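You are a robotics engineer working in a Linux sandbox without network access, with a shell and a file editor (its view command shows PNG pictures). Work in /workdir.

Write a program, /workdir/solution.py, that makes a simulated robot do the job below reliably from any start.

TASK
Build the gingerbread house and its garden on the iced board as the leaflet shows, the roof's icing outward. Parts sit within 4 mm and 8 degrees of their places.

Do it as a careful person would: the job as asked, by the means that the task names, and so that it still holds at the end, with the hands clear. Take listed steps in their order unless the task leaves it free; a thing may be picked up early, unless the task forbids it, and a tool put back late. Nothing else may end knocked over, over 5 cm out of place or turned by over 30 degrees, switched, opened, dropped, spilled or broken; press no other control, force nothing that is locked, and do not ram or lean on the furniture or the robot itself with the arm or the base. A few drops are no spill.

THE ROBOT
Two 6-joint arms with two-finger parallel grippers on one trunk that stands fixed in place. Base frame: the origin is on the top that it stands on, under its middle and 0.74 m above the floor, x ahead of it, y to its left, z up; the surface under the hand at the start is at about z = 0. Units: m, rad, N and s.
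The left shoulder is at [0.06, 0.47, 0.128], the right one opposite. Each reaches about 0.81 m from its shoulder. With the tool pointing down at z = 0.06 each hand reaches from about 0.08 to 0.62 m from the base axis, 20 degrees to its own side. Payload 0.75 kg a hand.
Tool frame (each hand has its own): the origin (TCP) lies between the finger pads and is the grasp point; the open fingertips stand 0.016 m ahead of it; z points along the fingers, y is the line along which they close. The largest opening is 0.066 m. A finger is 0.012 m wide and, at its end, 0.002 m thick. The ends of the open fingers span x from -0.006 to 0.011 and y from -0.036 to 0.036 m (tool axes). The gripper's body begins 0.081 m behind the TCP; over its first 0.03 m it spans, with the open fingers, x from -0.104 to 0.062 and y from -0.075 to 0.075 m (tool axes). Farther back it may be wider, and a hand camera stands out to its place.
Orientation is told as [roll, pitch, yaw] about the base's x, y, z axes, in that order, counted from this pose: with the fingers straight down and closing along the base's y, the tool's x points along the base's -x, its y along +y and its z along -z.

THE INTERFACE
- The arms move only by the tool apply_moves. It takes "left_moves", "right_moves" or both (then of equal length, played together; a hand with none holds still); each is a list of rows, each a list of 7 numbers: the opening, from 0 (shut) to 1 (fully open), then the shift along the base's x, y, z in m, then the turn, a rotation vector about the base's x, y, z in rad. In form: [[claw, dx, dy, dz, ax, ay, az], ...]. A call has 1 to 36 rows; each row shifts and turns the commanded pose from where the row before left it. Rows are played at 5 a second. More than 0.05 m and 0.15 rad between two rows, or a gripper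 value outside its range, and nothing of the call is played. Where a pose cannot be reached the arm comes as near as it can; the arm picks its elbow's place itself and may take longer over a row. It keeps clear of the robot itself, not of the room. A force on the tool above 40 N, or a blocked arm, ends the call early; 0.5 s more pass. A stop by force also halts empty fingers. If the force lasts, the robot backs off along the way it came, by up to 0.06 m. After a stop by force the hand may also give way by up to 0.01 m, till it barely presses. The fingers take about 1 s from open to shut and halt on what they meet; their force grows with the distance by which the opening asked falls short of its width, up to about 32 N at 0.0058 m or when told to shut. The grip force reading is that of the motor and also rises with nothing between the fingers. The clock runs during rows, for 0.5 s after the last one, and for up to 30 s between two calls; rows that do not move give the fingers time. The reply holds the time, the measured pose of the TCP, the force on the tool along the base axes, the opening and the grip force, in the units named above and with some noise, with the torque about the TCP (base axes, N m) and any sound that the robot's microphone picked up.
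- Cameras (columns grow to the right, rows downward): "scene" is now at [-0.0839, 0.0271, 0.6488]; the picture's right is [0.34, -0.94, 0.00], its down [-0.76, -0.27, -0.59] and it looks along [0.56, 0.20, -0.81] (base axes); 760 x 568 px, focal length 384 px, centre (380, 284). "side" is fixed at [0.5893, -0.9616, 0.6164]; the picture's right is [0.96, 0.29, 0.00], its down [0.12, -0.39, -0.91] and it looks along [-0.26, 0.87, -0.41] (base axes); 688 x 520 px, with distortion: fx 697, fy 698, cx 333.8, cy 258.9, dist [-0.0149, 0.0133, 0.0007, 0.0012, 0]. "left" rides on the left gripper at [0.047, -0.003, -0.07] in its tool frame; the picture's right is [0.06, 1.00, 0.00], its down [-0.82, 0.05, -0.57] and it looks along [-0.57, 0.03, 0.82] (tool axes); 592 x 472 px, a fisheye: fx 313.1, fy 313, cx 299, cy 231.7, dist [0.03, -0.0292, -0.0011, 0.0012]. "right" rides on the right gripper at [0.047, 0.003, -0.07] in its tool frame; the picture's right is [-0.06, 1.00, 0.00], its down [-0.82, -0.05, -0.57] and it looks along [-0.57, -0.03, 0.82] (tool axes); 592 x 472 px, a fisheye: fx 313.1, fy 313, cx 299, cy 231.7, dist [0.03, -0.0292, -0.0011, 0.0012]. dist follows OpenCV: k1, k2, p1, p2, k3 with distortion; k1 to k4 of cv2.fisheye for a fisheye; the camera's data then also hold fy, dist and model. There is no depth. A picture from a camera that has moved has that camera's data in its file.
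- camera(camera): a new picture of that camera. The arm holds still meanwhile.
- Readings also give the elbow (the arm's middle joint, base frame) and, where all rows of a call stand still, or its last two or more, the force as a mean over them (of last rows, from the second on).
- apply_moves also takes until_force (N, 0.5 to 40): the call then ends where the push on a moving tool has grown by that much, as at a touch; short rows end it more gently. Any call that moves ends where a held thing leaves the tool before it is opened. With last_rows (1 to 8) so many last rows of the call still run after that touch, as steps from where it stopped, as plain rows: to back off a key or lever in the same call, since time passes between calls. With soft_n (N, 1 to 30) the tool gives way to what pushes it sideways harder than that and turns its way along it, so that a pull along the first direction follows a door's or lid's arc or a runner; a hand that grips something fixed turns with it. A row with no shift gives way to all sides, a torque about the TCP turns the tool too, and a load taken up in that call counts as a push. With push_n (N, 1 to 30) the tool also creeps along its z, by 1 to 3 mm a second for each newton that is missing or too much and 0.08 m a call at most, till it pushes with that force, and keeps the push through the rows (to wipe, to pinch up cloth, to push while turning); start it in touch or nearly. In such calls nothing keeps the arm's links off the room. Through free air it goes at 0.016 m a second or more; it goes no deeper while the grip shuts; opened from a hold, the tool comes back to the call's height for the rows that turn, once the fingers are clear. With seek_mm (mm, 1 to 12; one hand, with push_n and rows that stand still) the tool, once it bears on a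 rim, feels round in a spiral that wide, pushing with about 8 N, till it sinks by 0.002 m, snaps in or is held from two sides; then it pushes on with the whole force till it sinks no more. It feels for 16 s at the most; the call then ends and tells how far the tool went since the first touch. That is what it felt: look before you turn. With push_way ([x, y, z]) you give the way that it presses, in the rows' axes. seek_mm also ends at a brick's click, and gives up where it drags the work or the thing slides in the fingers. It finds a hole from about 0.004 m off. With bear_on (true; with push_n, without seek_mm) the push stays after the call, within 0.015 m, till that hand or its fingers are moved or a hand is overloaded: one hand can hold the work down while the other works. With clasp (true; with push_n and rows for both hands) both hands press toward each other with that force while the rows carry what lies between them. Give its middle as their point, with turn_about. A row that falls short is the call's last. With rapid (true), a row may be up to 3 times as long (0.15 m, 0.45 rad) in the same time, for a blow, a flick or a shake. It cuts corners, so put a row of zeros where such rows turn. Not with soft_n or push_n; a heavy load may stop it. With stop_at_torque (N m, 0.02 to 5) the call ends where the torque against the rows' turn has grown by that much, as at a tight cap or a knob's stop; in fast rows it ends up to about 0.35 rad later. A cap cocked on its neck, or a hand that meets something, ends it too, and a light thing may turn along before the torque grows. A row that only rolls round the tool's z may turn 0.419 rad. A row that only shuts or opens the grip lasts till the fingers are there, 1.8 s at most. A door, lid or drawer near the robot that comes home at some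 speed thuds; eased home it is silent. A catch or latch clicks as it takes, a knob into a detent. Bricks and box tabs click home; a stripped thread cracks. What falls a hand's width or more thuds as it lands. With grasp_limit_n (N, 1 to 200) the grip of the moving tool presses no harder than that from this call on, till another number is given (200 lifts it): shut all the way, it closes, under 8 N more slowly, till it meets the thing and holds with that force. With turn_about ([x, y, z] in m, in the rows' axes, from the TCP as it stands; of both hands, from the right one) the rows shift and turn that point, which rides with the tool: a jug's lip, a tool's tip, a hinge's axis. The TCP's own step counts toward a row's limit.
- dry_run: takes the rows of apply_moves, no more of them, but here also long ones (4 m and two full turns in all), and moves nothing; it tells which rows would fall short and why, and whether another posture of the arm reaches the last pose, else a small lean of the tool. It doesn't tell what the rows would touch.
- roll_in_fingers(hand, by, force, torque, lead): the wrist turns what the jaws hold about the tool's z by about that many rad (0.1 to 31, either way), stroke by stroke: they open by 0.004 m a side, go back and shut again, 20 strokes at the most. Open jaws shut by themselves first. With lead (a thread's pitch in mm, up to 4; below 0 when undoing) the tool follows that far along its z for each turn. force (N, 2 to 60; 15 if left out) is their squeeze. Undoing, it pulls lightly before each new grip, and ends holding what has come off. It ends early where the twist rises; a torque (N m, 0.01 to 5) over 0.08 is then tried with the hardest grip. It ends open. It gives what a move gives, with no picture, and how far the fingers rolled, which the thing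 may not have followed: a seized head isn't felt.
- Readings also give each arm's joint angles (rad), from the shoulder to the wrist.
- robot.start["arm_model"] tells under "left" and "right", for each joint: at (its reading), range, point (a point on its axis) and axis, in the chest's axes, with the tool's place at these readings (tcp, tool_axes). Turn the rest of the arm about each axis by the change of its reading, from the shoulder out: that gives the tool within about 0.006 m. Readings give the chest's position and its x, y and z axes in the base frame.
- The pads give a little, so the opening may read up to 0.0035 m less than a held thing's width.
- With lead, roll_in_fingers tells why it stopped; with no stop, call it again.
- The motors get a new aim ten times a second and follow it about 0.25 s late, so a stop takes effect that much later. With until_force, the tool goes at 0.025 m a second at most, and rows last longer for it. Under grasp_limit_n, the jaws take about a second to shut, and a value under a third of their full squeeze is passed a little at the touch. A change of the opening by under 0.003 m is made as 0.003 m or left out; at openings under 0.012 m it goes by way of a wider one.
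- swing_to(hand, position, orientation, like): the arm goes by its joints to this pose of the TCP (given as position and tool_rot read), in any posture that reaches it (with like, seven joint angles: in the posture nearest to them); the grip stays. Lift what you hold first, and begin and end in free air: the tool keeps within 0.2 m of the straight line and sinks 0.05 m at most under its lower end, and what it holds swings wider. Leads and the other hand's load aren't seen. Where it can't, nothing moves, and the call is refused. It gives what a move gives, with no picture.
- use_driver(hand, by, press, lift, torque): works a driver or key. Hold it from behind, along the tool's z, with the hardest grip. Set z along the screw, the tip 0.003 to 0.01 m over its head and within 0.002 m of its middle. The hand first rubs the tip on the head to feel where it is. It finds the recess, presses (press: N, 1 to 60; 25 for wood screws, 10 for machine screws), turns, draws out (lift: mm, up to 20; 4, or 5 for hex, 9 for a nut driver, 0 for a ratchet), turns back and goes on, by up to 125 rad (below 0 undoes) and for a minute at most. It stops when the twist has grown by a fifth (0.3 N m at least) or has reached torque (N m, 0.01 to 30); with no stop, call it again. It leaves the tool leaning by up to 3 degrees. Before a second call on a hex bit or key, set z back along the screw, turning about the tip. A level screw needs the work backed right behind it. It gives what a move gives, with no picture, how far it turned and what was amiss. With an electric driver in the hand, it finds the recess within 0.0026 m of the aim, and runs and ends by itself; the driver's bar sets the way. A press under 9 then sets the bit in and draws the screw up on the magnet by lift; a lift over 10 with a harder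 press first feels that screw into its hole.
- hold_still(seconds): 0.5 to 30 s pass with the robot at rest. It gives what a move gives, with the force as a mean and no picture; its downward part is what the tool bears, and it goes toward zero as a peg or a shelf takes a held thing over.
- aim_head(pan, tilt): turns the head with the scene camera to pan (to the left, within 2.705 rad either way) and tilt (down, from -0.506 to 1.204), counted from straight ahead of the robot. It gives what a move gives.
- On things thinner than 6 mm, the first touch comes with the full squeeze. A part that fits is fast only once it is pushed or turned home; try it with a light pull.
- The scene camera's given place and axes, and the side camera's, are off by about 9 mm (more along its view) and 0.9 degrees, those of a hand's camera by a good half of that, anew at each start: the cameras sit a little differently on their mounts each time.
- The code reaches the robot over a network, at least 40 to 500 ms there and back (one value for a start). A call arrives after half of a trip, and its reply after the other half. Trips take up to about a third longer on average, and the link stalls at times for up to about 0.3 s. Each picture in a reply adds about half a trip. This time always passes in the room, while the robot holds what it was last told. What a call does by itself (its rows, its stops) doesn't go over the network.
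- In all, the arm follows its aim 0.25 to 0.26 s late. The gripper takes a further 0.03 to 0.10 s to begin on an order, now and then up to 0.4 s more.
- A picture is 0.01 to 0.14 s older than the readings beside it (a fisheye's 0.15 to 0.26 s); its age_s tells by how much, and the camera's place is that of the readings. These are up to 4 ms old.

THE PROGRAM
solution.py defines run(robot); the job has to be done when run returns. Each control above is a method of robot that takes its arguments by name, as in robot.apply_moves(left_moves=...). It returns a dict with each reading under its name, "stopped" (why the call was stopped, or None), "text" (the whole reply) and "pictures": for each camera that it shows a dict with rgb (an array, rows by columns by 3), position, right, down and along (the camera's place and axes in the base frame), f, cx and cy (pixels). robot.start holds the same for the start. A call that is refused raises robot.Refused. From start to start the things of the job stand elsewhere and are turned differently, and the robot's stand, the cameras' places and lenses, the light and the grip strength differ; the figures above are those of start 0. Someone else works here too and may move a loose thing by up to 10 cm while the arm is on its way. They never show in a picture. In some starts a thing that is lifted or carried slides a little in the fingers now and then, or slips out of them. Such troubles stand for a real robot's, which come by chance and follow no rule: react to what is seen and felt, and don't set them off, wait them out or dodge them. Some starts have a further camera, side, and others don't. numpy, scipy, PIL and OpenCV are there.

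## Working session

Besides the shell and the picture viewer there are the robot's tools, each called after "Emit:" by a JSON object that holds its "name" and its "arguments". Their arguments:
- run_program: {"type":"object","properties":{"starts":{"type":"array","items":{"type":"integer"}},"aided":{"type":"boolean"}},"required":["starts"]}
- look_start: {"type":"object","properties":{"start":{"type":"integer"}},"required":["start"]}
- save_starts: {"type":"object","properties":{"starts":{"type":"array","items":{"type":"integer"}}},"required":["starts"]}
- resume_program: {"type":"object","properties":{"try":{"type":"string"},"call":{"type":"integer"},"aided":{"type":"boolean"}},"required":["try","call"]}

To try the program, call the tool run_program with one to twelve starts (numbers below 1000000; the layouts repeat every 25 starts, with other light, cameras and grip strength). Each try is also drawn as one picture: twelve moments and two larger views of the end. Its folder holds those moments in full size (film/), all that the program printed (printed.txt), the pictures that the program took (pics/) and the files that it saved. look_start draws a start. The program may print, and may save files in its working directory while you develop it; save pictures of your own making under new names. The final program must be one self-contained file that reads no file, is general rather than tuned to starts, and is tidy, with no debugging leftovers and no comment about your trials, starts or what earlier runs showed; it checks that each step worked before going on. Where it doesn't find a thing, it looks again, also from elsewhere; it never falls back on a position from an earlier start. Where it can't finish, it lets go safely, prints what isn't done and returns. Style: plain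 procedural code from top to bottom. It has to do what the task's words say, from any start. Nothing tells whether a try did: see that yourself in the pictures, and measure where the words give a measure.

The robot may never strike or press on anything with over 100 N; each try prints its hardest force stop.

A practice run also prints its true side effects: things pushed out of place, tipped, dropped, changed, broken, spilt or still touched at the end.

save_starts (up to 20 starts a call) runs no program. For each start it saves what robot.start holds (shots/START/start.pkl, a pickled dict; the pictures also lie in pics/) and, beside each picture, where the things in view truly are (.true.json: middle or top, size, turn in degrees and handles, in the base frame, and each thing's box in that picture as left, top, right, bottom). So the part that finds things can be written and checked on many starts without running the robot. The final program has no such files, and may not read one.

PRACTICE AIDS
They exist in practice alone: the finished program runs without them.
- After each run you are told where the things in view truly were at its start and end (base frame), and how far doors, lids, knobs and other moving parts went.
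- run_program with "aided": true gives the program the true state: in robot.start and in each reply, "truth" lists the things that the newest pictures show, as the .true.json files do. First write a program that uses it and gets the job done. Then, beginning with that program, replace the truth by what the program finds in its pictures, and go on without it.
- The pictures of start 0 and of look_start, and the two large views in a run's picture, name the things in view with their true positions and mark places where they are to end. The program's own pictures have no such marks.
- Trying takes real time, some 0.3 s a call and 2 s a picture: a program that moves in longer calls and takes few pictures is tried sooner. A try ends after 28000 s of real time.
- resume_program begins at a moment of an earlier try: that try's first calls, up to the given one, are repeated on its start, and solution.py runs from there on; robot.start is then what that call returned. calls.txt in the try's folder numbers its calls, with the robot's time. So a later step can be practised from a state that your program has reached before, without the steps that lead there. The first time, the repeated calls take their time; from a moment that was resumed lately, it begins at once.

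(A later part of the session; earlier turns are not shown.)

```bash
cd /workdir && cat src/g_plan.py src/h_skills.py
```

```text
# ---------------------------------------------------------------- choosing grips
# A grip is the pose of the tool in a part's frame, with the gap to come with and a cost.  A hold is a grip by an
# arm on the part at some pose.  Where no hold serves both to take a part and to set it, it is handed over.

PINCH = shift(PINCH_X, 0, 0.007)
FLIPS = (np.eye(4), turn("z", np.pi))
BACK = 0.035                                        # how far open fingers draw back to be clear of a part


def make_grips(shape, pinch, width, cost):
    """The two grips at a pinch, each with the pose from which the fingers set out clear of the part."""
    grips = []
    for flip in FLIPS:
        pose = pinch @ flip @ inv(PINCH)
        points = apply(inv(pose), shape.surface)
        back = max(0.015 + 0.012 - points[abs(points[:, 0] - PINCH_X) < 0.02, 2].min(), 0.03)
        grips.append(Record(pose=pose, back=shift(z=-back), gap=width + 0.012, width=width, cost=cost))
    return grips


@cache
def grips_of(shape):
    grips = []
    if shape is STICK:
        for angle, station in product(range(-45, 46, 15), (0.06, 0.035, 0.085)):
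            grips += make_grips(shape, shift(z=station) @ turn("y", (90 + angle) * DEG) @ shift(z=-0.0035), 0.012,
                                abs(angle) / 60 + 20 * abs(station - 0.06))[:1]
    elif shape.round:
        stem = [(0.031, angle) for angle in range(60, 121, 15)] + [(0.024, 90), (0.024, 120), (0.037, 60), (0.037, 90)]
        for (station, angle), short in product(stem, (0.0035, 0.0055)):
            grips += make_grips(shape, shift(z=station) @ turn("y", angle * DEG) @ shift(z=-short), 0.004,
                                400 * (short - 0.0035) + 30 * abs(station - 0.031))
        for angle, short in product(range(60, 181, 15), (0, 0.003)):
            grips += make_grips(shape, shift(z=0.057) @ turn("y", angle * DEG) @ shift(z=-short), 0.022, 0.3 + 200 * short)
    else:
        outline, middle = np.float32(shape.outline), shape.surface.mean(0) * (1, 0, 1)
        pad = box((-6.5, 0, 6.5), [0], (-11, -5, 0, 4, 9))
        for angle, lane in product(range(-120, 121, 15), np.linspace(-0.3, 0.3, 7) * np.ptp(outline, axis=0).max()):
            for depth in np.arange(-0.09, 0.02, 0.002):
                pinch = shift(*middle) @ turn("y", (180 + angle) * DEG) @ shift(lane, 0, depth)
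                if sum(cv2.pointPolygonTest(outline, spot[::2], False) < 0 for spot in apply(pinch, pad)) < 3:
                    if apply(inv(pinch), shape.surface)[:, 2].min() > -0.04:
                        grips += make_grips(shape, pinch, 0.006, abs(angle) / 120 + 25 * abs(pinch[0, 3]))
                    break
        for angle in range(-70, 71, 10) if shape is POINTED_TREE else ():
            grips += make_grips(shape, shift(z=0.064) @ turn("y", (180 + angle) * DEG), 0.006, abs(angle) / 120)
    return grips


@cache
def likenesses(shape):
    """The turns that leave a part looking the same."""
    if not shape.round:
        return FLIPS[:1] if shape is ROOF else FLIPS
    rolls = [turn("z", k * 15 * DEG) for k in range(24)]
    return rolls + [shift(z=0.12) @ turn("x", np.pi) @ roll for roll in rolls if shape is STICK]


def strain(arm, q):
    """A cost for a posture that is near its limits or has the forearm twisted."""
    spare = np.minimum(q - JOINT_LOW, JOINT_HIGH - q)
    return np.clip(0.4 - spare, 0, None).sum() * 2 + 0.3 * abs(q[3])


def try_hold(arm, grip, pose, rise, tree, spare):
    """The hold on a part at a pose, if the hand can come there open and can lift the part from there."""
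    tool = pose @ grip.pose
    path = [reach(arm, tool, None, spare)] if tool[2, 2] < 0.2 else [None]
    for other in (tool @ grip.back, shift(z=rise / 2) @ tool, shift(z=rise) @ tool):
        if path[-1] is None:
            return None
        path.append(reach(arm, other, path[0], spare))
    clear = -1 if path[-1] is None else room(arm, path, grip.gap, tree).min()
    if clear < 0.02 * spare:
        return None
    return Record(arm=arm, grip=grip, pose=pose, q=path[0],
                  cost=grip.cost + strain(arm, path[0]) + 0.004 / clear + 0.5 * (1 + tool[2, 2]))


def best_holds(part, poses, rise, spare, choices=None, more=()):
    """For each arm and grip, the best hold on the part at one of these poses; the best come first."""
    tree, holds = scenery([part], more), []
    for arm, grip in choices or product(world.arms, grips_of(part.shape)):
        options = [try_hold(arm, grip, pose @ like, rise, tree, spare)
                   for pose, like in product(poses, likenesses(part.shape))]
        holds += sorted(filter(None, options), key=lambda hold: hold.cost)[:1]
    return sorted(holds, key=lambda hold: hold.cost)


def finished_house():
    """The surfaces of the parts as they will stand on the board."""
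    return [apply(where(world.board) @ part.goal, part.shape.surface) for part in world.parts[:-2]]


def release_poses(part):
    """Where a part may be let go: a roof panel stands steeper in its hooks, and the stick hangs over the ridge."""
    goal = where(world.board) @ part.goal
    if part.shape is ROOF:
        return [goal @ steeper(angle * DEG) for angle in (14, 20, 26)]
    return [shift(z=0.003 * (part.shape is STICK)) @ goal]


def steeper(angle):
    """The move of a roof panel that is raised by an angle while its foot stays in the hooks."""
    return shift(0, 0.003, 0.006 * np.sin(angle)) @ turn("x", angle) @ shift(y=-0.003)


def meeting(part, giver, first, second, tree):
    """The postures in which the other hand can take a part with the second grip, or None."""
    taker = giver.other
    hand = cKDTree(hand_surface(round(first.gap / MM))[0])
    options = []
    for like in likenesses(part.shape):
        theirs = inv(first.pose) @ like @ second.pose
        if theirs[2, 2] < 0.5 and theirs[2, 2] > -0.99:
            points, needs = hand_surface(round(second.gap / MM))
            if (hand.query(apply(theirs, points), distance_upper_bound=0.03)[0] - 2 * needs).min() > 0.005:
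                options.append((like, theirs))
    found = []
    for k in range(60 * bool(options)):
        like, theirs = options[k % len(options)]
        inner = from_axes(UP - theirs[:3, 2], UP + theirs[:3, 2], theirs[:3, 3] / 2)
        tip = RANDOM.uniform(-0.3, 1.4)
        outer = from_axes((0, -SHOULDER[giver.name][1], 0), (np.sin(tip), 0, -np.cos(tip)),
                          RANDOM.normal((0.3, 0.02, 0.24), 0.035))
        tool = outer @ from_vector(np.r_[0, 0, 0, RANDOM.normal(0, 0.3, 3)]) @ inv(inner)
        postures = [reach(arm, pose, None, 0.15) for arm, pose in
                    zip((giver, giver, taker, taker), (tool, tool @ first.back, tool @ theirs, tool @ theirs @ second.back))]
        if all(q is not None for q in postures) and min(room(giver, postures[:2], first.gap, tree).min(),
                                                        room(taker, postures[2:], second.gap, tree).min()) > MARGIN:
            found.append(Record(q=postures[0], like=like, grip=second,
                                cost=strain(giver, postures[0]) + strain(taker, postures[2])))
            if len(found) == 6:
                break
    return min(found, key=lambda each: each.cost, default=None)


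def plan(part, starts, spare):
    """Of some holds, the one to begin with, and either the hold at the goal or the handover that comes next."""
    poses, rise, tree = release_poses(part), part.entry + 0.02, scenery([part])
    ends = best_holds(part, poses, rise, spare, [(start.arm, start.grip) for start in starts]) if starts else []
    pairs = [(a, b) for a, b in product(starts, ends) if a.arm is b.arm and a.grip is b.grip]
    if pairs:
        return *min(pairs, key=lambda pair: pair[0].cost + pair[1].cost), None
    pairs = sorted(product(starts, best_holds(part, poses, rise, 0.12)), key=lambda pair: pair[0].cost + pair[1].cost)
    for start, end in [(a, b) for a, b in pairs if a.arm is not b.arm][:1500]:
        handover = meeting(part, start.arm, start.grip, end.grip, tree)
        if handover:
            return start, None, handover
    middles = sorted(grips_of(part.shape), key=lambda grip: grip.cost)
    for (start, end), middle in product([(a, b) for a, b in pairs if a.arm is b.arm][:12], middles):
        handover = meeting(part, start.arm, start.grip, middle, tree)
        if handover and meeting(part, start.arm.other, middle, end.grip, tree):
            return start, None, handover
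    raise Trouble(f"no way was found to bring the {part.name} to its place")


# ---------------------------------------------------------------- taking and setting parts

PLACED = spread(1.2, (2, 1, 1))                     # how a part may settle when it is let go
ASIDES = np.array([(0, 0), (0, 0), (1.5, 1.5), (-1.5, -1.5), (-1.5, 1.5), (1.5, -1.5)]) * MM


def off_goal(part):
    """How the middle of a part is shifted from its goal, along the board's axes, and by what angle it is turned."""
    middle = shift(z=part.shape.height / 2)
    goal, pose = part.goal @ middle, inv(where(world.board)) @ where(part) @ middle
    angles = [apart(goal, pose @ inv(middle) @ like @ middle)[1] for like in likenesses(part.shape)]
    if part.shape.round:
        along = goal[:3, 2] @ pose[:3, 2]
        angles = [np.arccos(min(abs(along) if part.shape is STICK else along, 1))]
    return pose[:3, 3] - goal[:3, 3], min(angles)


def is_seated(part):
    """Whether a part rests where it should, though a roof panel or the stick may be off along the ridge."""
    if part.on is not world.board or part.lost:
        return False
    off, angle = off_goal(part)
    if part.shape in (ROOF, STICK):
        return norm(off[::2]) < 0.005 and abs(off[1]) < 0.014 and angle < 7 * DEG
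    return norm(off) < 0.0035 and angle < 7 * DEG


def is_home(part):
    return is_seated(part) and (part.shape not in (ROOF, STICK) or abs(off_goal(part)[0][1]) < 0.0025)


def nearest_arm(part):
    return min((arm for arm in world.arms if not load_of(arm)), key=lambda arm: norm(SHOULDER[arm.name] - where(part)[:3, 3]))


def find_again(part):
    """Look for a part that wasn't where it should be."""
    if part.on:
        seen, support_seen = watch(nearest_arm(part), [part, part.on])
        if not support_seen:
            find_fixture(part.on, where(part.on)[:3, 3])
            seen, _ = watch(nearest_arm(part), [part, part.on])
        part.lost = not seen
    if part.lost and part.shape in LOLLIPOPS.values():
        find_lollipop(part)
    if part.lost:
        raise Trouble("it can't be found")


def check_grip(arm, part):
    if not is_gripped(arm, part.grip):
        put(part, None, where(part), ANYWHERE)
        part.lost = True
        raise Trouble("it slipped out of the fingers")


def grip_on(part):
    """The grip as it has turned out."""
    return Record(**{**vars(part.grip), "pose": inv(part.local)})


def is_gripped(arm, grip):
    return max(grip.width - 0.0055, 0.0006) < arm.gap < grip.width + 0.001


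def close_on(arm, part, grip):
    """Shut the fingers on a part, which centres it and lays it flat against the pads."""
    ball = grip.width > 0.02
    off = to_vector(inv(where(arm) @ PINCH) @ where(part) @ grip.pose @ PINCH) * (1, 0, 1, ball, 1, ball)
    set_gap(arm, 0, 2)
    if not is_gripped(arm, grip):
        set_gap(arm, grip.gap)
        glide(arm, where(arm) @ grip.back)
        part.lost = part.on not in world.arms
        raise Trouble("the fingers missed it")
    part.grip = grip
    local = PINCH @ from_vector(off) @ inv(grip.pose @ PINCH)
    sliding = spread((2.5, 0.15, 2.5), 3 if ball else (0.4, 3, 0.4))
    sliding = carried(inv(local) @ PINCH, sliding)
    put(part, arm, local, sliding / 2, sliding)


def come_to(arm, part, grip):
    """Bring the open fingers around a part, looking on the way."""
    things = [part.on] * (part.on in (world.board, world.rack, world.tray)) + [part]
    travel(arm, reach(arm, where(part) @ grip.pose @ grip.back), grip.gap)
    if not any(look(arm, *things)) and things[1:]:
        part.lost = True
        raise Trouble("it isn't where it was")
    settle(arm, where(part) @ grip.pose @ grip.back @ shift(z=0.008), 0.002)
    settle(arm, where(part) @ grip.pose, 0.0012, 2)
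    look(arm, *things)
    if apart(where(arm), where(part) @ grip.pose)[0] > 0.004:
        glide(arm, where(arm) @ grip.back)
        raise Trouble("the fingers didn't get around it")


def take(part, hold):
    """Make sure that a part is still there, grip it and lift it straight up."""
    arm, support = hold.arm, part.on
    part.local = part.local @ inv(where(part)) @ hold.pose
    if not watch(arm, [part, support] if support else [part])[0]:
        part.lost = True
        raise Trouble("it isn't where it was")
    come_to(arm, part, hold.grip)
    close_on(arm, part, hold.grip)
    if support:
        loosen(support, NUDGE / 16)
    lift(arm)
    check_grip(arm, part)


def lift(arm):
    """Raise a hand straight up, gently at first, by as much of 0.1 m as it can reach."""
    paths = [lines(arm, [shift(z=rise) @ where(arm)], 0.004) for rise in (0.1, 0.08, 0.06, 0.045, 0.03, 0.015)]
    if not any(paths):
        raise Trouble(f"the {arm.name} hand can't go up from there")
    path = next(filter(None, paths))
    follow(arm, path[:3] + path[::-4][::-1])


def back_off():
    """Take the hands out of tight places: straight up with a part, else back along the fingers."""
    for arm in sorted(world.arms, key=lambda arm: bool(load_of(arm))):
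        if room(arm, [arm.q], arm.gap, scenery_for(arm), held(arm))[0] < 0.01:
            lift(arm) if load_of(arm) else glide(arm, where(arm) @ shift(z=-BACK))


def hand_over(part, handover):
    giver, taker = part.on, part.on.other
    travel(giver, handover.q)
    check_grip(giver, part)
    loosen(part, part.leeway / 2)
    if not watch(taker, [part], views=2)[0]:
        raise Trouble("it can't be seen in the hand")
    part.local, given = part.local @ handover.like, part.grip
    come_to(taker, part, handover.grip)
    close_on(taker, part, handover.grip)
    set_gap(giver, given.gap)
    glide(giver, where(giver) @ given.back)
    travel(giver, giver.home)
    check_grip(taker, part)


def tool_for(part, pose):
    """The tool pose that holds a part at a pose on the board."""
    return where(world.board) @ pose @ inv(part.local)


def sunk(part, goal):
    """How far a held part is above its goal."""
    return (inv(where(world.board)) @ where(part))[2, 3] - goal[2, 3]


def line_up(arm, part, pose):
    """Hold a part at a pose just over its place, as the cameras of both hands see it."""
    settle(arm, tool_for(part, shift(z=0.006) @ pose), 0.001, 2)
    look(arm, world.board, part)
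    settle(arm, tool_for(part, pose), 0.001, 1)
    look(arm.other, world.board, part)
    settle(arm, tool_for(part, pose), 0.0006)


def rocking(part, goal, cock, lean):
    """The poses by which a plate enters its slot: one corner of its foot first, which slides across the slot until
    it catches, then along it to its end."""
    foot = part.shape.outline[part.shape.outline[:, 1] == 0, 0].max()
    signs = np.sign([cock, lean, 1])
    corner = shift(*signs * (foot, part.shape.half, 0))
    return [goal @ shift(*signs * place * MM) @ corner @ turn("x", -leaning * lean) @ turn("y", cocking * cock) @ inv(corner)
            for place, cocking, leaning in (((-3, -2.3, 11), 1, 1), ((-3, -2.3, 5.5), 1, 1), ((-3, 2.3, 4.5), 1, 1),
                                            ((1, 0.5, 3), 1, 0.3), ((0.7, 0, 2), 0.1, 0))]


def way_in(arm, part, goal):
    """The poses on the board by which a part goes in, from just over its place on."""
    if part.shape in (ROOF, STICK):
        return [shift(z=0.004) @ goal]
    if part.entry > 0.01 or part.shape.round:
        return [shift(z=part.entry + above) @ goal for above in (0.003, -0.005, -0.035) if part.entry + above > 0]
    tree = scenery([part, world.board])
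    for share in (1, 0.6, 0.25):
        ways = [rocking(part, goal, cock * share * DEG, lean * share * DEG) for cock, lean in product((7, -7), (8, -8))]
        holds = [try_hold(arm, grip_on(part), where(world.board) @ way[1], 0.015, tree, 0.04) for way in ways]
        if any(holds):
            return ways[holds.index(min(filter(None, holds), key=lambda hold: hold.cost))]
    return rocking(part, goal, 0.5 * DEG, 0.5 * DEG)


def insert(arm, part, goal, way):
    """Lower a part into its slot, its hole or the notches of the parts below; tells whether it went in."""
    line_up(arm, part, way[0])
    for pose in way[1:] + [goal]:
        glide(arm, tool_for(part, pose), step=0.004 if part.entry < 0.01 else 0.005, touching=True)
    loosen(part, part.leeway / 2)
    look(arm.other, world.board, part)
    if 0.0007 < sunk(part, goal) < 0.004:
        glide(arm, shift(z=-0.0005) @ tool_for(part, goal), touching=True)
    return sunk(part, goal) < 0.0025


def lay_roof(arm, part, goal):
    """Stand a roof panel in its hooks, then let it sink on the inner finger, which is drawn out from under it."""
    glide(arm, tool_for(part, goal), step=0.002, touching=True)
    standing, tool = where(world.board) @ goal, where(arm)
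    outward = -standing[:3, 1]
    opened = shift(*(0.003 * outward)) @ tool
    tip = apply(opened @ PINCH, (0, 0, 0.008)) - 0.0065 * outward
    edge = apply(where(world.board) @ part.goal @ steeper(5 * DEG), (apply(inv(standing), tip)[0], 0.003, 0.084))
    drawn = shift(*(edge - tip)) @ opened
    glide(arm, opened, opened, opened, openings=0.013, touching=True)
    glide(arm, drawn, drawn @ shift(z=-0.005), step=0.002, touching=True)


def is_inside_out(view, part):
    """Whether a view shows a roof panel's icing on the face that was taken for the plain one, or the reverse."""
    side = np.sign(apply(inv(where(part)), view.pose[:3, 3])[1])
    spots = pixels(view, apply(where(part), box(np.arange(-52, 53), [3 * side], np.arange(10, 75))))
    shown = in_frame(view, spots) & (sample(view.hidden, spots, 0) == 0)
    if is_edge_on(view, part) or shown.mean() < 0.5:
        return False
    blue = np.log(sample(view.rgb[..., 2], spots[shown]) + 12)
    icing = np.mean(blue > np.quantile(blue, 0.25) + 0.5)
    return icing < 0.03 if side < 0 else icing > 0.2


def let_go(arm, part, pose):
    """Draw the open hand back from a part on the board, and look at how that rests."""
    put(part, world.board, pose, PLACED)
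    glide(arm, where(arm) @ part.grip.back, step=0.007)
    seen = [look(each, world.board, part)[1] for each in (arm, arm.other)]
    if part.shape in (ROOF, STICK) or not all(seen) and not is_home(part):
        seen.append(watch(arm, [part, world.board])[0])
    part.lost = not any(seen)


def set_down(part, hold):
    """Carry a part over its place, line it up by both cameras, set it there and let go."""
    arm, board = hold.arm, world.board
    goal = inv(where(board)) @ hold.pose
    over, way = shift(z=part.entry + 0.02) @ goal, way_in(arm, part, goal)
    travel(arm, reach(arm, tool_for(part, over), hold.q))
    check_grip(arm, part)
    loosen(part, part.leeway / 2)
    coming = [reach(arm, tool, hold.q) for tool in (tool_for(part, way[0]), tool_for(part, goal), tool_for(part, goal) @ hold.grip.back)]
    seen, board_seen = watch(arm.other, [part, board], coming, 2)
    if not board_seen:
        find_fixture(board, where(board)[:3, 3])
    if not (seen and board_seen):
        raise Trouble("it can't be seen over its place")
    if part.shape is ROOF:
        if is_inside_out(arm.other.view, part):
            put(part, arm, part.local @ FLIPS[1], part.leeway)
            raise Trouble("its icing faces inward")
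        line_up(arm, part, way[0])
        lay_roof(arm, part, goal)
        return let_go(arm, part, part.goal)
    if part.shape is STICK:
        line_up(arm, part, way[0])
        settle(arm, tool_for(part, goal), 0.0007, 2)
    else:
        for aside in ASIDES:
            if insert(arm, part, goal, [goal @ shift(*aside) @ inv(goal) @ pose for pose in way]):
                break
            glide(arm, shift(z=part.entry + 0.015 - sunk(part, goal)) @ where(arm), step=0.005)
            check_grip(arm, part)
            loosen(part, part.leeway / 2)
            watch(arm.other, [part, board], coming, 2)
        else:
            raise Trouble("it doesn't go in")
    set_gap(arm, part.grip.gap)
    let_go(arm, part, part.goal if part.shape is STICK else goal)


def nudge(part):
    """Push a roof panel or the stick along the ridge to its place, by its end, with shut fingers."""
    board = world.board
    watch(nearest_arm(part), [part, board], views=2)
    if is_home(part) or not is_seated(part):
        return
    off = off_goal(part)[0]
    way = -np.sign(off[1]) * np.array([0, 1.0, 0])
    end = apply(part.goal, (0, 0, part.shape.height / 2)) + off * (1, 0, 1) - way * (0.06 if part.shape is STICK else 0.062)
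    tips, tree, holds = finger(FINGER[:4], 0, 1), scenery(), []
    for arm, lean, roll in product(world.arms, range(35, 81, 15), range(0, 360, 45)):
        tool = from_axes(way, way * np.sin(lean * DEG) - UP * np.cos(lean * DEG), end) @ turn("z", roll * DEG)
        tool = tool @ shift(-PINCH_X, 0, -0.015)
        tool = shift(*(-way * ((apply(tool, np.r_[tips, tips * (1, -1, 1)]) - end) @ way).max())) @ tool
        grip = Record(pose=shift(*(-way * (abs(off[1]) + 0.008))) @ tool, back=shift(z=-BACK), gap=0.0, cost=0.0, end=tool)
        holds.append(try_hold(arm, grip, where(board), 0, tree, 0.08))
    if not any(holds):
        raise Trouble("its end is out of reach")
    hold = min(filter(None, holds), key=lambda hold: hold.cost)
    arm, part.grip = hold.arm, hold.grip
    travel(arm, reach(arm, where(board) @ part.grip.pose @ part.grip.back), 0.0)
    look(arm, board, part)
    settle(arm, where(board) @ part.grip.pose, 0.001)
    glide(arm, where(board) @ part.grip.end, step=0.002, touching=True)
    settle(arm, where(board) @ part.grip.end, 0.001, 1)
    glide(arm, where(board) @ part.grip.pose)
    let_go(arm, part, shift(*off / 2) @ part.goal)


def lay_aside(part):
    """Lower a held part onto a free spot of the table, tilted as it is, and let go of it there."""
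    arm, grip, tree, holds = part.on, grip_on(part), scenery([part], finished_house()), []
    for _ in range(600):
        pose = turn("z", RANDOM.uniform(-np.pi, np.pi)) @ where(part)
        points = np.vstack([apply(pose, part.shape.surface), apply(pose @ grip.pose, FINGER + 0.002 * UP)])
        spot = (*RANDOM.uniform((0.1, -0.25), (0.5, 0.4)) - pose[:2, 3], 0.001 - points[:, 2].min())
        free = min(tree.query(points[:-len(FINGER)] + spot)[0].min(), 0.04)
        hold = free > 0.012 and try_hold(arm, grip, shift(*spot) @ pose, 0.04, tree, 0.15)
        if hold:
            hold.cost -= 100 * free
            holds.append(hold)
    if not holds:
        raise Trouble("there is no free spot to lay it on")
    pose = min(holds, key=lambda hold: hold.cost).pose
    travel(arm, reach(arm, shift(z=0.04) @ pose @ grip.pose))
    glide(arm, pose @ grip.pose, step=0.005, touching=True)
    set_gap(arm, grip.gap)
    put(part, None, where(part), LYING)
    glide(arm, where(arm) @ grip.back)
    part.lost = not look(arm, part)[0]
```

```bash
cd /workdir && cat src/d_world.py tail.py
```

```text
# ---------------------------------------------------------------- what is known about the room
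# Things form a tree: each has a pose (local) on another thing or on the table.  One Kalman filter holds the
# errors of all these poses together with the errors of the arms' joint readings.

world = Record()
FLEX = spread(0.8, 0.25, (0, 0, -0.1))              # how far a hand strays from where its joints put it
NUDGE = spread((2, 2, 0.01), (0.01, 0.01, 1))       # how far a touch shifts a thing that stands on the table
ANYWHERE = spread((50, 50, 0.3), (0.05, 0.05, 20))
IN_SLOT = spread((0.7, 0.4, 0.2), (1, 0.1, 0.3))    # how a part may stand in a slot
LYING = spread((1.5, 2, 2), (3, 3, 0.01), (0, 0, 0.04))


def add_thing(name, shape=None, on=None, local=None, covariance=ANYWHERE, **more):
    first = len(world.covariance)
    world.covariance = block_diag(world.covariance, covariance)
    world.things.append(Record(name=name, shape=shape, on=on, local=local, leeway=covariance,
                               rows=slice(first, first + 6), **more))
    return world.things[-1]


def where(thing):
    return thing.local if thing.on is None else where(thing.on) @ thing.local


def is_found(thing):
    return thing.local is not None and (thing.on is None or is_found(thing.on))


def solids(but=()):
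    return [thing for thing in world.things if thing.shape and is_found(thing) and thing not in but]


def load_of(arm):
    return next((thing for thing in solids() if thing.on is arm), None)


def put(thing, on, local, covariance, leeway=None):
    """Begin anew with what is known about a thing; its leeway is how it may move there unnoticed."""
    thing.on, thing.local, thing.leeway = on, local, covariance if leeway is None else leeway
    world.covariance[thing.rows] = world.covariance[:, thing.rows] = 0
    loosen(thing, covariance)


def loosen(thing, covariance):
    world.covariance[thing.rows, thing.rows] += covariance


def influence(thing):
    """How each error shifts and turns the thing, in the base frame."""
    matrix = np.zeros((6, len(world.covariance))) if thing.on is None else influence(thing.on)
    matrix[:, thing.rows] = getattr(thing, "axes", adjoint(where(thing)))
    return matrix


def relative(thing, other):
    """How each error shifts and turns the thing as seen from the other, in the thing's frame."""
    return adjoint(inv(where(thing))) @ (influence(thing) - influence(other))


def doubt(thing, other):
    rows = relative(thing, other)
    return rows @ world.covariance @ rows.T


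def pose_arm(arm):
    """Work out an arm's joint angles and pose from its reading."""
    arm.q = arm.reading + arm.offsets
    arm.on.local = forward(arm.name, arm.q)
    nudged = [forward(arm.name, arm.q + 1e-6 * joint) @ inv(arm.on.local) for joint in np.eye(6)]
    arm.on.axes = np.array([(*pose[:3, 3], pose[2, 1], pose[0, 2], pose[1, 0]) for pose in nudged]).T / 1e-6


def note_joints(arm, reading):
    """Take in a new reading; the farther the hand has gone, the less is known of its flex."""
    distance, angle = apart(forward(arm.name, arm.reading), forward(arm.name, reading))
    way = (distance + 0.15 * angle) / 0.2
    kept = np.exp(-way / 2 - way ** 2)
    world.covariance[arm.rows] *= kept
    world.covariance[:, arm.rows] *= kept
    loosen(arm, (1 - kept ** 2) * FLEX)
    arm.local, arm.reading = from_vector(kept * to_vector(arm.local)), reading
    pose_arm(arm)


def tool_reading(reply, hand):
    pose = shift(*reply[hand + "_position"])
    pose[:3, :3] = Rotation.from_euler("xyz", reply[hand + "_tool_rot"]).as_matrix()
    return pose @ DOWN


def joint_reading(reply, hand):
    rough = np.array(reply[hand + "_joint angles"])[[0, 1, 3, 4, 5, 6]] * JOINT_SIGN[hand]
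    fine = inverse(hand, tool_reading(reply, hand), rough)
    return rough if fine is None else fine


def correct(errors):
    for thing in world.things:
        if thing.local is not None:
            thing.local = thing.local @ from_vector(errors[thing.rows])
    for arm in world.arms:
        arm.offsets = arm.offsets + errors[arm.on.rows]
        pose_arm(arm)


def blur_of(view, thing):
    """The error that is left in a fit however many outlines it has; most of it is in the distance."""
    middle = thing.shape.surface.mean(0) if thing.shape else np.zeros(3)
    single = thing in world.parts
    depth = np.r_[apply(inv(where(thing)), view.pose[:3, 3]) - middle, 0, 0, 0] * (0.012 if single else 0.003)
    return spread(0.1, 0.3 if single else 0.1, middle) * (9 if stock(thing) else 1) + np.outer(depth, depth)


def surprise(view, thing, result):
    """How far a fit lies from what was expected, in squared standard deviations."""
    pull = result.information @ to_vector(inv(where(thing)) @ result.pose) + result.pull
    expected = doubt(thing, view.arm.camera) + blur_of(view, thing)
    return pull @ np.linalg.solve(result.information @ expected @ result.information + result.information
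                                  + 1e-3 * inv(expected), pull)


def absorb(view, thing, result):
    """Correct all that is known by a fit."""
    camera, total = view.arm.camera, np.zeros(len(world.covariance))
    seen = inv(view.pose) @ result.pose
    for _ in range(3):
        rows = relative(thing, camera)
        expected = rows @ world.covariance @ rows.T + blur_of(view, thing)
        gain = world.covariance @ rows.T @ inv(np.eye(6) + result.information @ expected)
        miss = to_vector(inv(where(thing)) @ where(camera) @ seen) + rows @ total
        step = gain @ (result.information @ miss + result.pull) - total
        correct(step)
        total += step
    world.covariance -= gain @ result.information @ rows @ world.covariance
    world.covariance = (world.covariance + world.covariance.T) / 2
    view.pose = where(camera)


# ---------------------------------------------------------------- seeing things

def stock(thing):
    """The parts that stand in the rack or the tray."""
    return [part for part in world.parts if part.on is thing] if thing in (world.rack, world.tray) else []


def figure(thing):
    """The edges by which a thing is known, and those of its own bodies that may hide them."""
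    edges = np.vstack([thing.shape.edges] + [moved_edges(part.local, part.shape.edges) for part in stock(thing)])
    own = [(part.shape, part.local, 0, True) for part in stock(thing) if not part.shape.round]
    if thing in world.parts and not thing.shape.round:
        return edges, [(thing.shape, np.eye(4), 0, True)]
    return edges, own + [(thing.shape, np.eye(4), 0, False)] * bool(own)


def in_the_way(thing):
    """The bodies that may hide a thing's edges, or lie behind them in the same colour."""
    return [(other.shape, where(other), 3 * (other in world.parts), other.shape.cue == thing.shape.cue and other in world.parts)
            for other in solids([thing] + stock(thing)) if other.shape.outline is not None]


def mask_hands(view, tool, gap):
    """Hide what the camera's own fingers and the other arm take up in a view."""
    other = view.arm.other
    view.hidden = np.zeros_like(view.hidden)
    view.hidden[425:] = 1
    for side in (1, -1):
        cover(view, apply(tool, finger(FINGER, gap, side)))
        cover(view, apply(where(other), finger(FINGER, other.gap, side)))
    for sides in HAND_BOXES:
        cover(view, apply(where(other), box(*sides)))
    elbow, wrist, _ = links(other.name, other.q)
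    cover(view, apply(elbow, box((-35, 35), (-40, 40), (0, 320))))
    cover(view, apply(wrist, box((-35, 35), (-35, 35), (-20, 50))))


def photograph(arm):
    view = make_view(world.robot.camera(camera=arm.name)["pictures"][arm.name])
    note_joints(arm, inverse(arm.name, view.pose @ inv(arm.mount), arm.reading))
    view.arm, view.readings, view.gap = arm, [each.reading for each in world.arms], arm.gap
    view.pose = where(arm.camera)
    mask_hands(view, where(arm), arm.gap)
    arm.view = view
    return view


def is_good(result, count=25, share=0.5):
    return result.count >= count and result.share >= share


def is_edge_on(view, thing):
    """Whether a view shows a part too nearly along its face to tell where it has moved to."""
    if thing not in world.parts or thing.shape.round:
        return thing.on is view.arm
    return abs(unit(apply(inv(where(thing)), view.pose[:3, 3]) - thing.shape.surface.mean(0))[1]) < 0.2


def sight(view, thing):
    """Look for a thing in a view where it should be, or moved within its leeway, and learn from it.

    It counts as moved only if it fits clearly better so."""
    (edges, own), edge_on = figure(thing), is_edge_on(view, thing)
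    count, clear = 20 if thing in world.parts else 45, 0.72 if stock(thing) or thing.shape is STICK else 0.82
    expected = 2 * (doubt(thing, view.arm.camera) + blur_of(view, thing))
    results = []
    for slack in (0,) if edge_on else (0.05, 1, 1, 4):
        result = fit(view, edges, where(thing), expected + slack * thing.leeway, in_the_way(thing), own)
        if is_good(result, count, 0.73 * clear):
            result.moved = surprise(view, thing, result) > 20
            if not result.moved or result.share > 0.9 * clear and not edge_on:
                results.append(result)
                if result.share > clear and not result.moved:
                    break
    if not results:
        return False
    result = max(results, key=lambda each: each.count * each.share / (1.3 if each.moved else 1))
    if result.moved:
        loosen(thing, 4 * thing.leeway)
    absorb(view, thing, result)
    return True


def sight_fingers(view):
    """Learn from the fingers' edges how the camera sits on its hand."""
    arm, rows = view.arm, []
    eye = arm.camera.local[:3, 3]
    for side, (a, b, outward) in product((1, -1), FINGER_LINES):
        a, b = finger(np.array([a, b]) * MM, view.gap, side)
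        normal = unit(np.cross(b - a, eye - a))
        normal *= np.sign(normal @ np.multiply(outward, (1, side, 1)))
        rows.append(mark_rows(spaced(a / MM, b / MM, 1.2), normal, "dark", unit(eye - a)))
    bare = Record(**{**vars(view), "hidden": np.zeros_like(view.hidden)})
    result = fit(bare, np.vstack(rows), where(arm), 2 * (doubt(arm, arm.camera) + blur_of(view, arm)))
    if is_good(result, 60, 0.5):
        absorb(view, arm, result)
    mask_hands(view, where(arm), view.gap)


def discover(view, thing, around, span, headings, count):
    """Search a view for a thing that stands on the table."""
    (edges, own), camera = figure(thing), view.arm.camera
    shaky = influence(camera) @ world.covariance @ influence(camera).T
    results = [fit(view, edges, pose, spread(4, (0.1, 0.1, 2)) + carried(inv(pose), shaky), in_the_way(thing), own)
               for pose in search([view], edges, around, span, headings)]
    result = max(results, key=lambda each: each.count * each.share)
    if not is_good(result, count, 0.6):
        return False
    put(thing, None, levelled(result.pose), ANYWHERE, NUDGE)
    absorb(view, thing, result)
    return True


# ================================================================ DEV TAIL
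import pickle, time, sys, os, traceback, io
np.set_printoptions(precision=1, suppress=True, linewidth=200)
DEV = Record(calls=0, pic=0, truth=None, log=None, t0=time.time(), moves=[], truths={})
def mm(p): return np.round(to_vector(p) * np.r_[[1000] * 3, [1 / DEG] * 3], 2)
def say(*a):
    if DEV.log is None: DEV.log = open('log.txt', 'w')
    print(f'[{DEV.calls}]', *a, file=DEV.log, flush=True)
SHAPES = {k: v for k, v in list(globals().items()) if isinstance(v, Record) and hasattr(v, 'edges')}
SHAPES.update(LOLLIPOPS)
class _P(pickle.Pickler):
    def persistent_id(s, o):
        if isinstance(o, Record):
            for k, v in SHAPES.items():
                if v is o: return k
        if isinstance(o, _Robot): return 'robot'
        if isinstance(o, np.ndarray) and o.ndim >= 2 and o.shape[:2] == (472, 592): return 'img%d' % o.ndim
    def reducer_override(s, o):
        if o is Record: return eval, ('Record',)
        return NotImplemented
class _U(pickle.Unpickler):
    def persistent_load(s, k): return None if k == 'robot' else np.zeros((472, 592, 3), np.float32) if k == 'img3' else np.zeros((472, 592), np.uint8) if k == 'img2' else SHAPES[k]
    def find_class(s, m, n):
        return (lambda _: Record) if n == 'eval' else super().find_class(m, n)
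def dump(path, extra=None):
    os.makedirs(os.path.dirname(path), exist_ok=True)
    with open(path, 'wb') as f: _P(f, 4).dump((vars(world), extra))
def restore(path):
    d, extra = _U(open(path, 'rb')).load(); vars(world).clear(); vars(world).update(d); return extra
class _Robot:
    def __init__(s, r): s.r = r; s.start = r.start; s.Refused = r.Refused
    def __getattr__(s, n):
        f = getattr(s.r, n)
        def g(**k):
            DEV.calls += 1
            r = f(**k)
            if n == 'apply_moves':
                DEV.reply = r
                h = 'left' if 'left_moves' in k else 'right'
                DEV.moves.append((DEV.calls, h, len(k[h + '_moves']), r['time'], world.arms[h == 'right'].aim.copy(), joint_reading(r, h), r[h + '_ft_force'], r[h + '_finger_gap']))
                extra = [l for l in r['text'].split('\n') if any(w in l.lower() for w in ('sound', 'hear', 'short', 'could not', 'thud', 'crack'))]
                if r['stopped'] or extra: say('REPLY', r['stopped'], extra)
            if r.get('truth'): DEV.truth = r['truth']; DEV.truths[DEV.calls] = r['truth']
            return r
        return g
def wrap(name):
    def deco(f):
        if name not in globals(): return
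        g = globals()[name]
        globals()[name] = lambda *a, **k: f(g, *a, **k)
    return deco
@wrap('photograph')
def _(g, arm):
    v = g(arm); v.call = DEV.calls; dump(f'st/{DEV.calls}.pkl', v); cv2.imwrite(f'st/{DEV.calls}.png', np.uint8(v.rgb[..., ::-1]), [cv2.IMWRITE_PNG_COMPRESSION, 1]); return v
@wrap('sight')
def _(g, view, thing, *a, **k):
    DEV.fits = []; before = inv(view.pose) @ where(thing); DEV.sur = -1; eye = apply(inv(where(thing)), view.pose[:3, 3]) * 100
    ok = g(view, thing, *a, **k)
    say(f'  sight {view.call}{view.arm.name[0]} {thing.name}', 'ok' if ok else 'NO', ' '.join(f'{r.count}/{r.share:.2f}s{getattr(r, "sur", -1):.0f}' for r in DEV.fits), *((mm(inv(before) @ inv(view.pose) @ where(thing)),) if ok else ()), 'eye%d,%d,%d' % tuple(eye) if thing in world.parts else '')
    return ok
@wrap('surprise')
def _(g, *a):
    DEV.sur = a[2].sur = g(*a); return DEV.sur
@wrap('fit')
def _(g, *a, **k):
    r = g(*a, **k); getattr(DEV, 'fits', []).append(r); return r
@wrap('sight_fingers')
def _(g, view):
    DEV.fits = []; g(view); say(f'  fingers {view.call}{view.arm.name[0]}', ' '.join(f'{r.count}/{r.share:.2f}' for r in DEV.fits), mm(inv(view.arm.mount) @ view.arm.camera.local))
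@wrap('discover')
def _(g, view, thing, *a):
    DEV.fits = []; ok = g(view, thing, *a); say(f'  discover {view.call}{view.arm.name[0]} {thing.name}', ok, ' '.join(f'{r.count}/{r.share:.2f}' for r in DEV.fits), mm(where(thing)) if ok else ''); return ok
@wrap('travel')
def _(g, arm, goal, *a):
    t = time.process_time(); g(arm, goal, *a); say(f'travel {arm.name}', mm(where(arm))[:3], 'err', mm(inv(forward(arm.name, goal)) @ arm.on.local), f'cpu {time.process_time() - t:.1f}')
@wrap('survey')
def _(g):
    r = g()
    for a in world.arms: say(a.name, 'offsets', a.offsets / DEG, 'sd', np.sqrt(np.diag(world.covariance)[a.on.rows]) / DEG)
    for t in solids(world.parts): say(t.name, mm(where(t)))
    ck('surveyed')
    return r
def ck(tag):
    dump(f'ck/{DEV.calls}.pkl'); say('=== CK', DEV.calls, tag, 't', round(time.time() - DEV.t0))
@wrap('take')
def _(g, part, hold):
    ck(f'take {part.name} {hold.arm.name} grip {mm(hold.grip.pose @ PINCH)} cost {hold.cost:.1f}'); g(part, hold)
@wrap('set_down')
def _(g, part, hold):
    ck(f'set_down {part.name} {hold.arm.name} q {hold.q}'); g(part, hold); result(part)
@wrap('nudge')
def _(g, part):
    ck(f'nudge {part.name}'); g(part); result(part)
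@wrap('lay_aside')
def _(g, part):
    ck(f'lay_aside {part.name}'); g(part)
def result(part):
    o, a = off_goal(part); say('RESULT', part.name, 'LOST' * part.lost, o / MM, round(a / DEG, 1), 'true', true_off(part))
def true_of(thing):
    m = apply(where(thing), (0, 0, thing.shape.height / 2)); c = [t for t in DEV.truth or [] if thing.name.split()[-1] in t['name'] and thing.name.split()[0].replace('yellow', '').replace('red', '') in t['name']]
    return min(c, key=lambda t: norm(m - t['centre']), default=None)
def true_off(part):
    b, p = true_of(world.board), true_of(part)
    if not (b and p): return ''
    h = heading(where(world.board)); y = h + (b['yaw'] * DEG - h + np.pi / 2) % np.pi - np.pi / 2; h = np.clip(h, y - .5 * DEG, y + .5 * DEG)
    return (apply(inv(shift(*b['centre'][:2]) @ turn('z', h)), p['centre']) - apply(part.goal, (0, 0, part.shape.height / 2))) / MM, p['tilt']
@wrap('hand_over')
def _(g, part, h):
    ck(f'hand_over {part.name} grip {mm(h.grip.pose @ PINCH)}'); g(part, h)
@wrap('glide')
def _(g, arm, *tools, **k):
    g(arm, *tools, **k); p = load_of(arm); f = p.local if p else np.eye(4)
    say(f'   glide {arm.name[0]}{"*" * k.get("touching", 0)} err', mm(inv(tools[-1] @ f) @ where(arm) @ f), 'F', DEV.reply[arm.name + '_ft_force'])
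@wrap('close_on')
def _(g, arm, *a):
    try: g(arm, *a)
    finally: say('   closed', arm.gap, DEV.reply[arm.name + '_grip_force'])
@wrap('insert')
def _(g, arm, part, goal, way):
    r = g(arm, part, goal, way); say('INSERT', part.name, r, mm(inv(where(world.board) @ goal) @ where(part))); return r
@wrap('spot_lollipop')
def _(g, view, part):
    DEV.fits = []; r = g(view, part)
    if DEV.fits: say('  spot', view.call, part.name, r, ' '.join(f'{r.count}/{r.share:.2f}' for r in DEV.fits), mm(where(part) @ shift(z=.034))[:3] if r else '')
    return r
_print = print
def print(*a, **k):
    if not k: say('PRINT', *a)
    _print(*a, **k)
_run = run
def run(robot):
    try:
        if RESUME:
            restore(RESUME); world.robot = _Robot(robot); DEV.calls = int(os.path.basename(RESUME)[:-4]); world.robot.start['time'] and take_readings(world.robot.start); (globals().get('experiment') or build)()
        else:
            _run(_Robot(robot))
            if 'experiment' in globals(): experiment()
    except Exception:
        print(traceback.format_exc()[-200:]); say(traceback.format_exc())
    pickle.dump(DEV.moves, open('moves.pkl', 'wb')); pickle.dump(DEV.truths, open('truths.pkl', 'wb'))
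    print('calls', DEV.calls, 'real', round(time.time() - DEV.t0), 'cpu', round(time.process_time()), 'sim', DEV.reply['time'])
```

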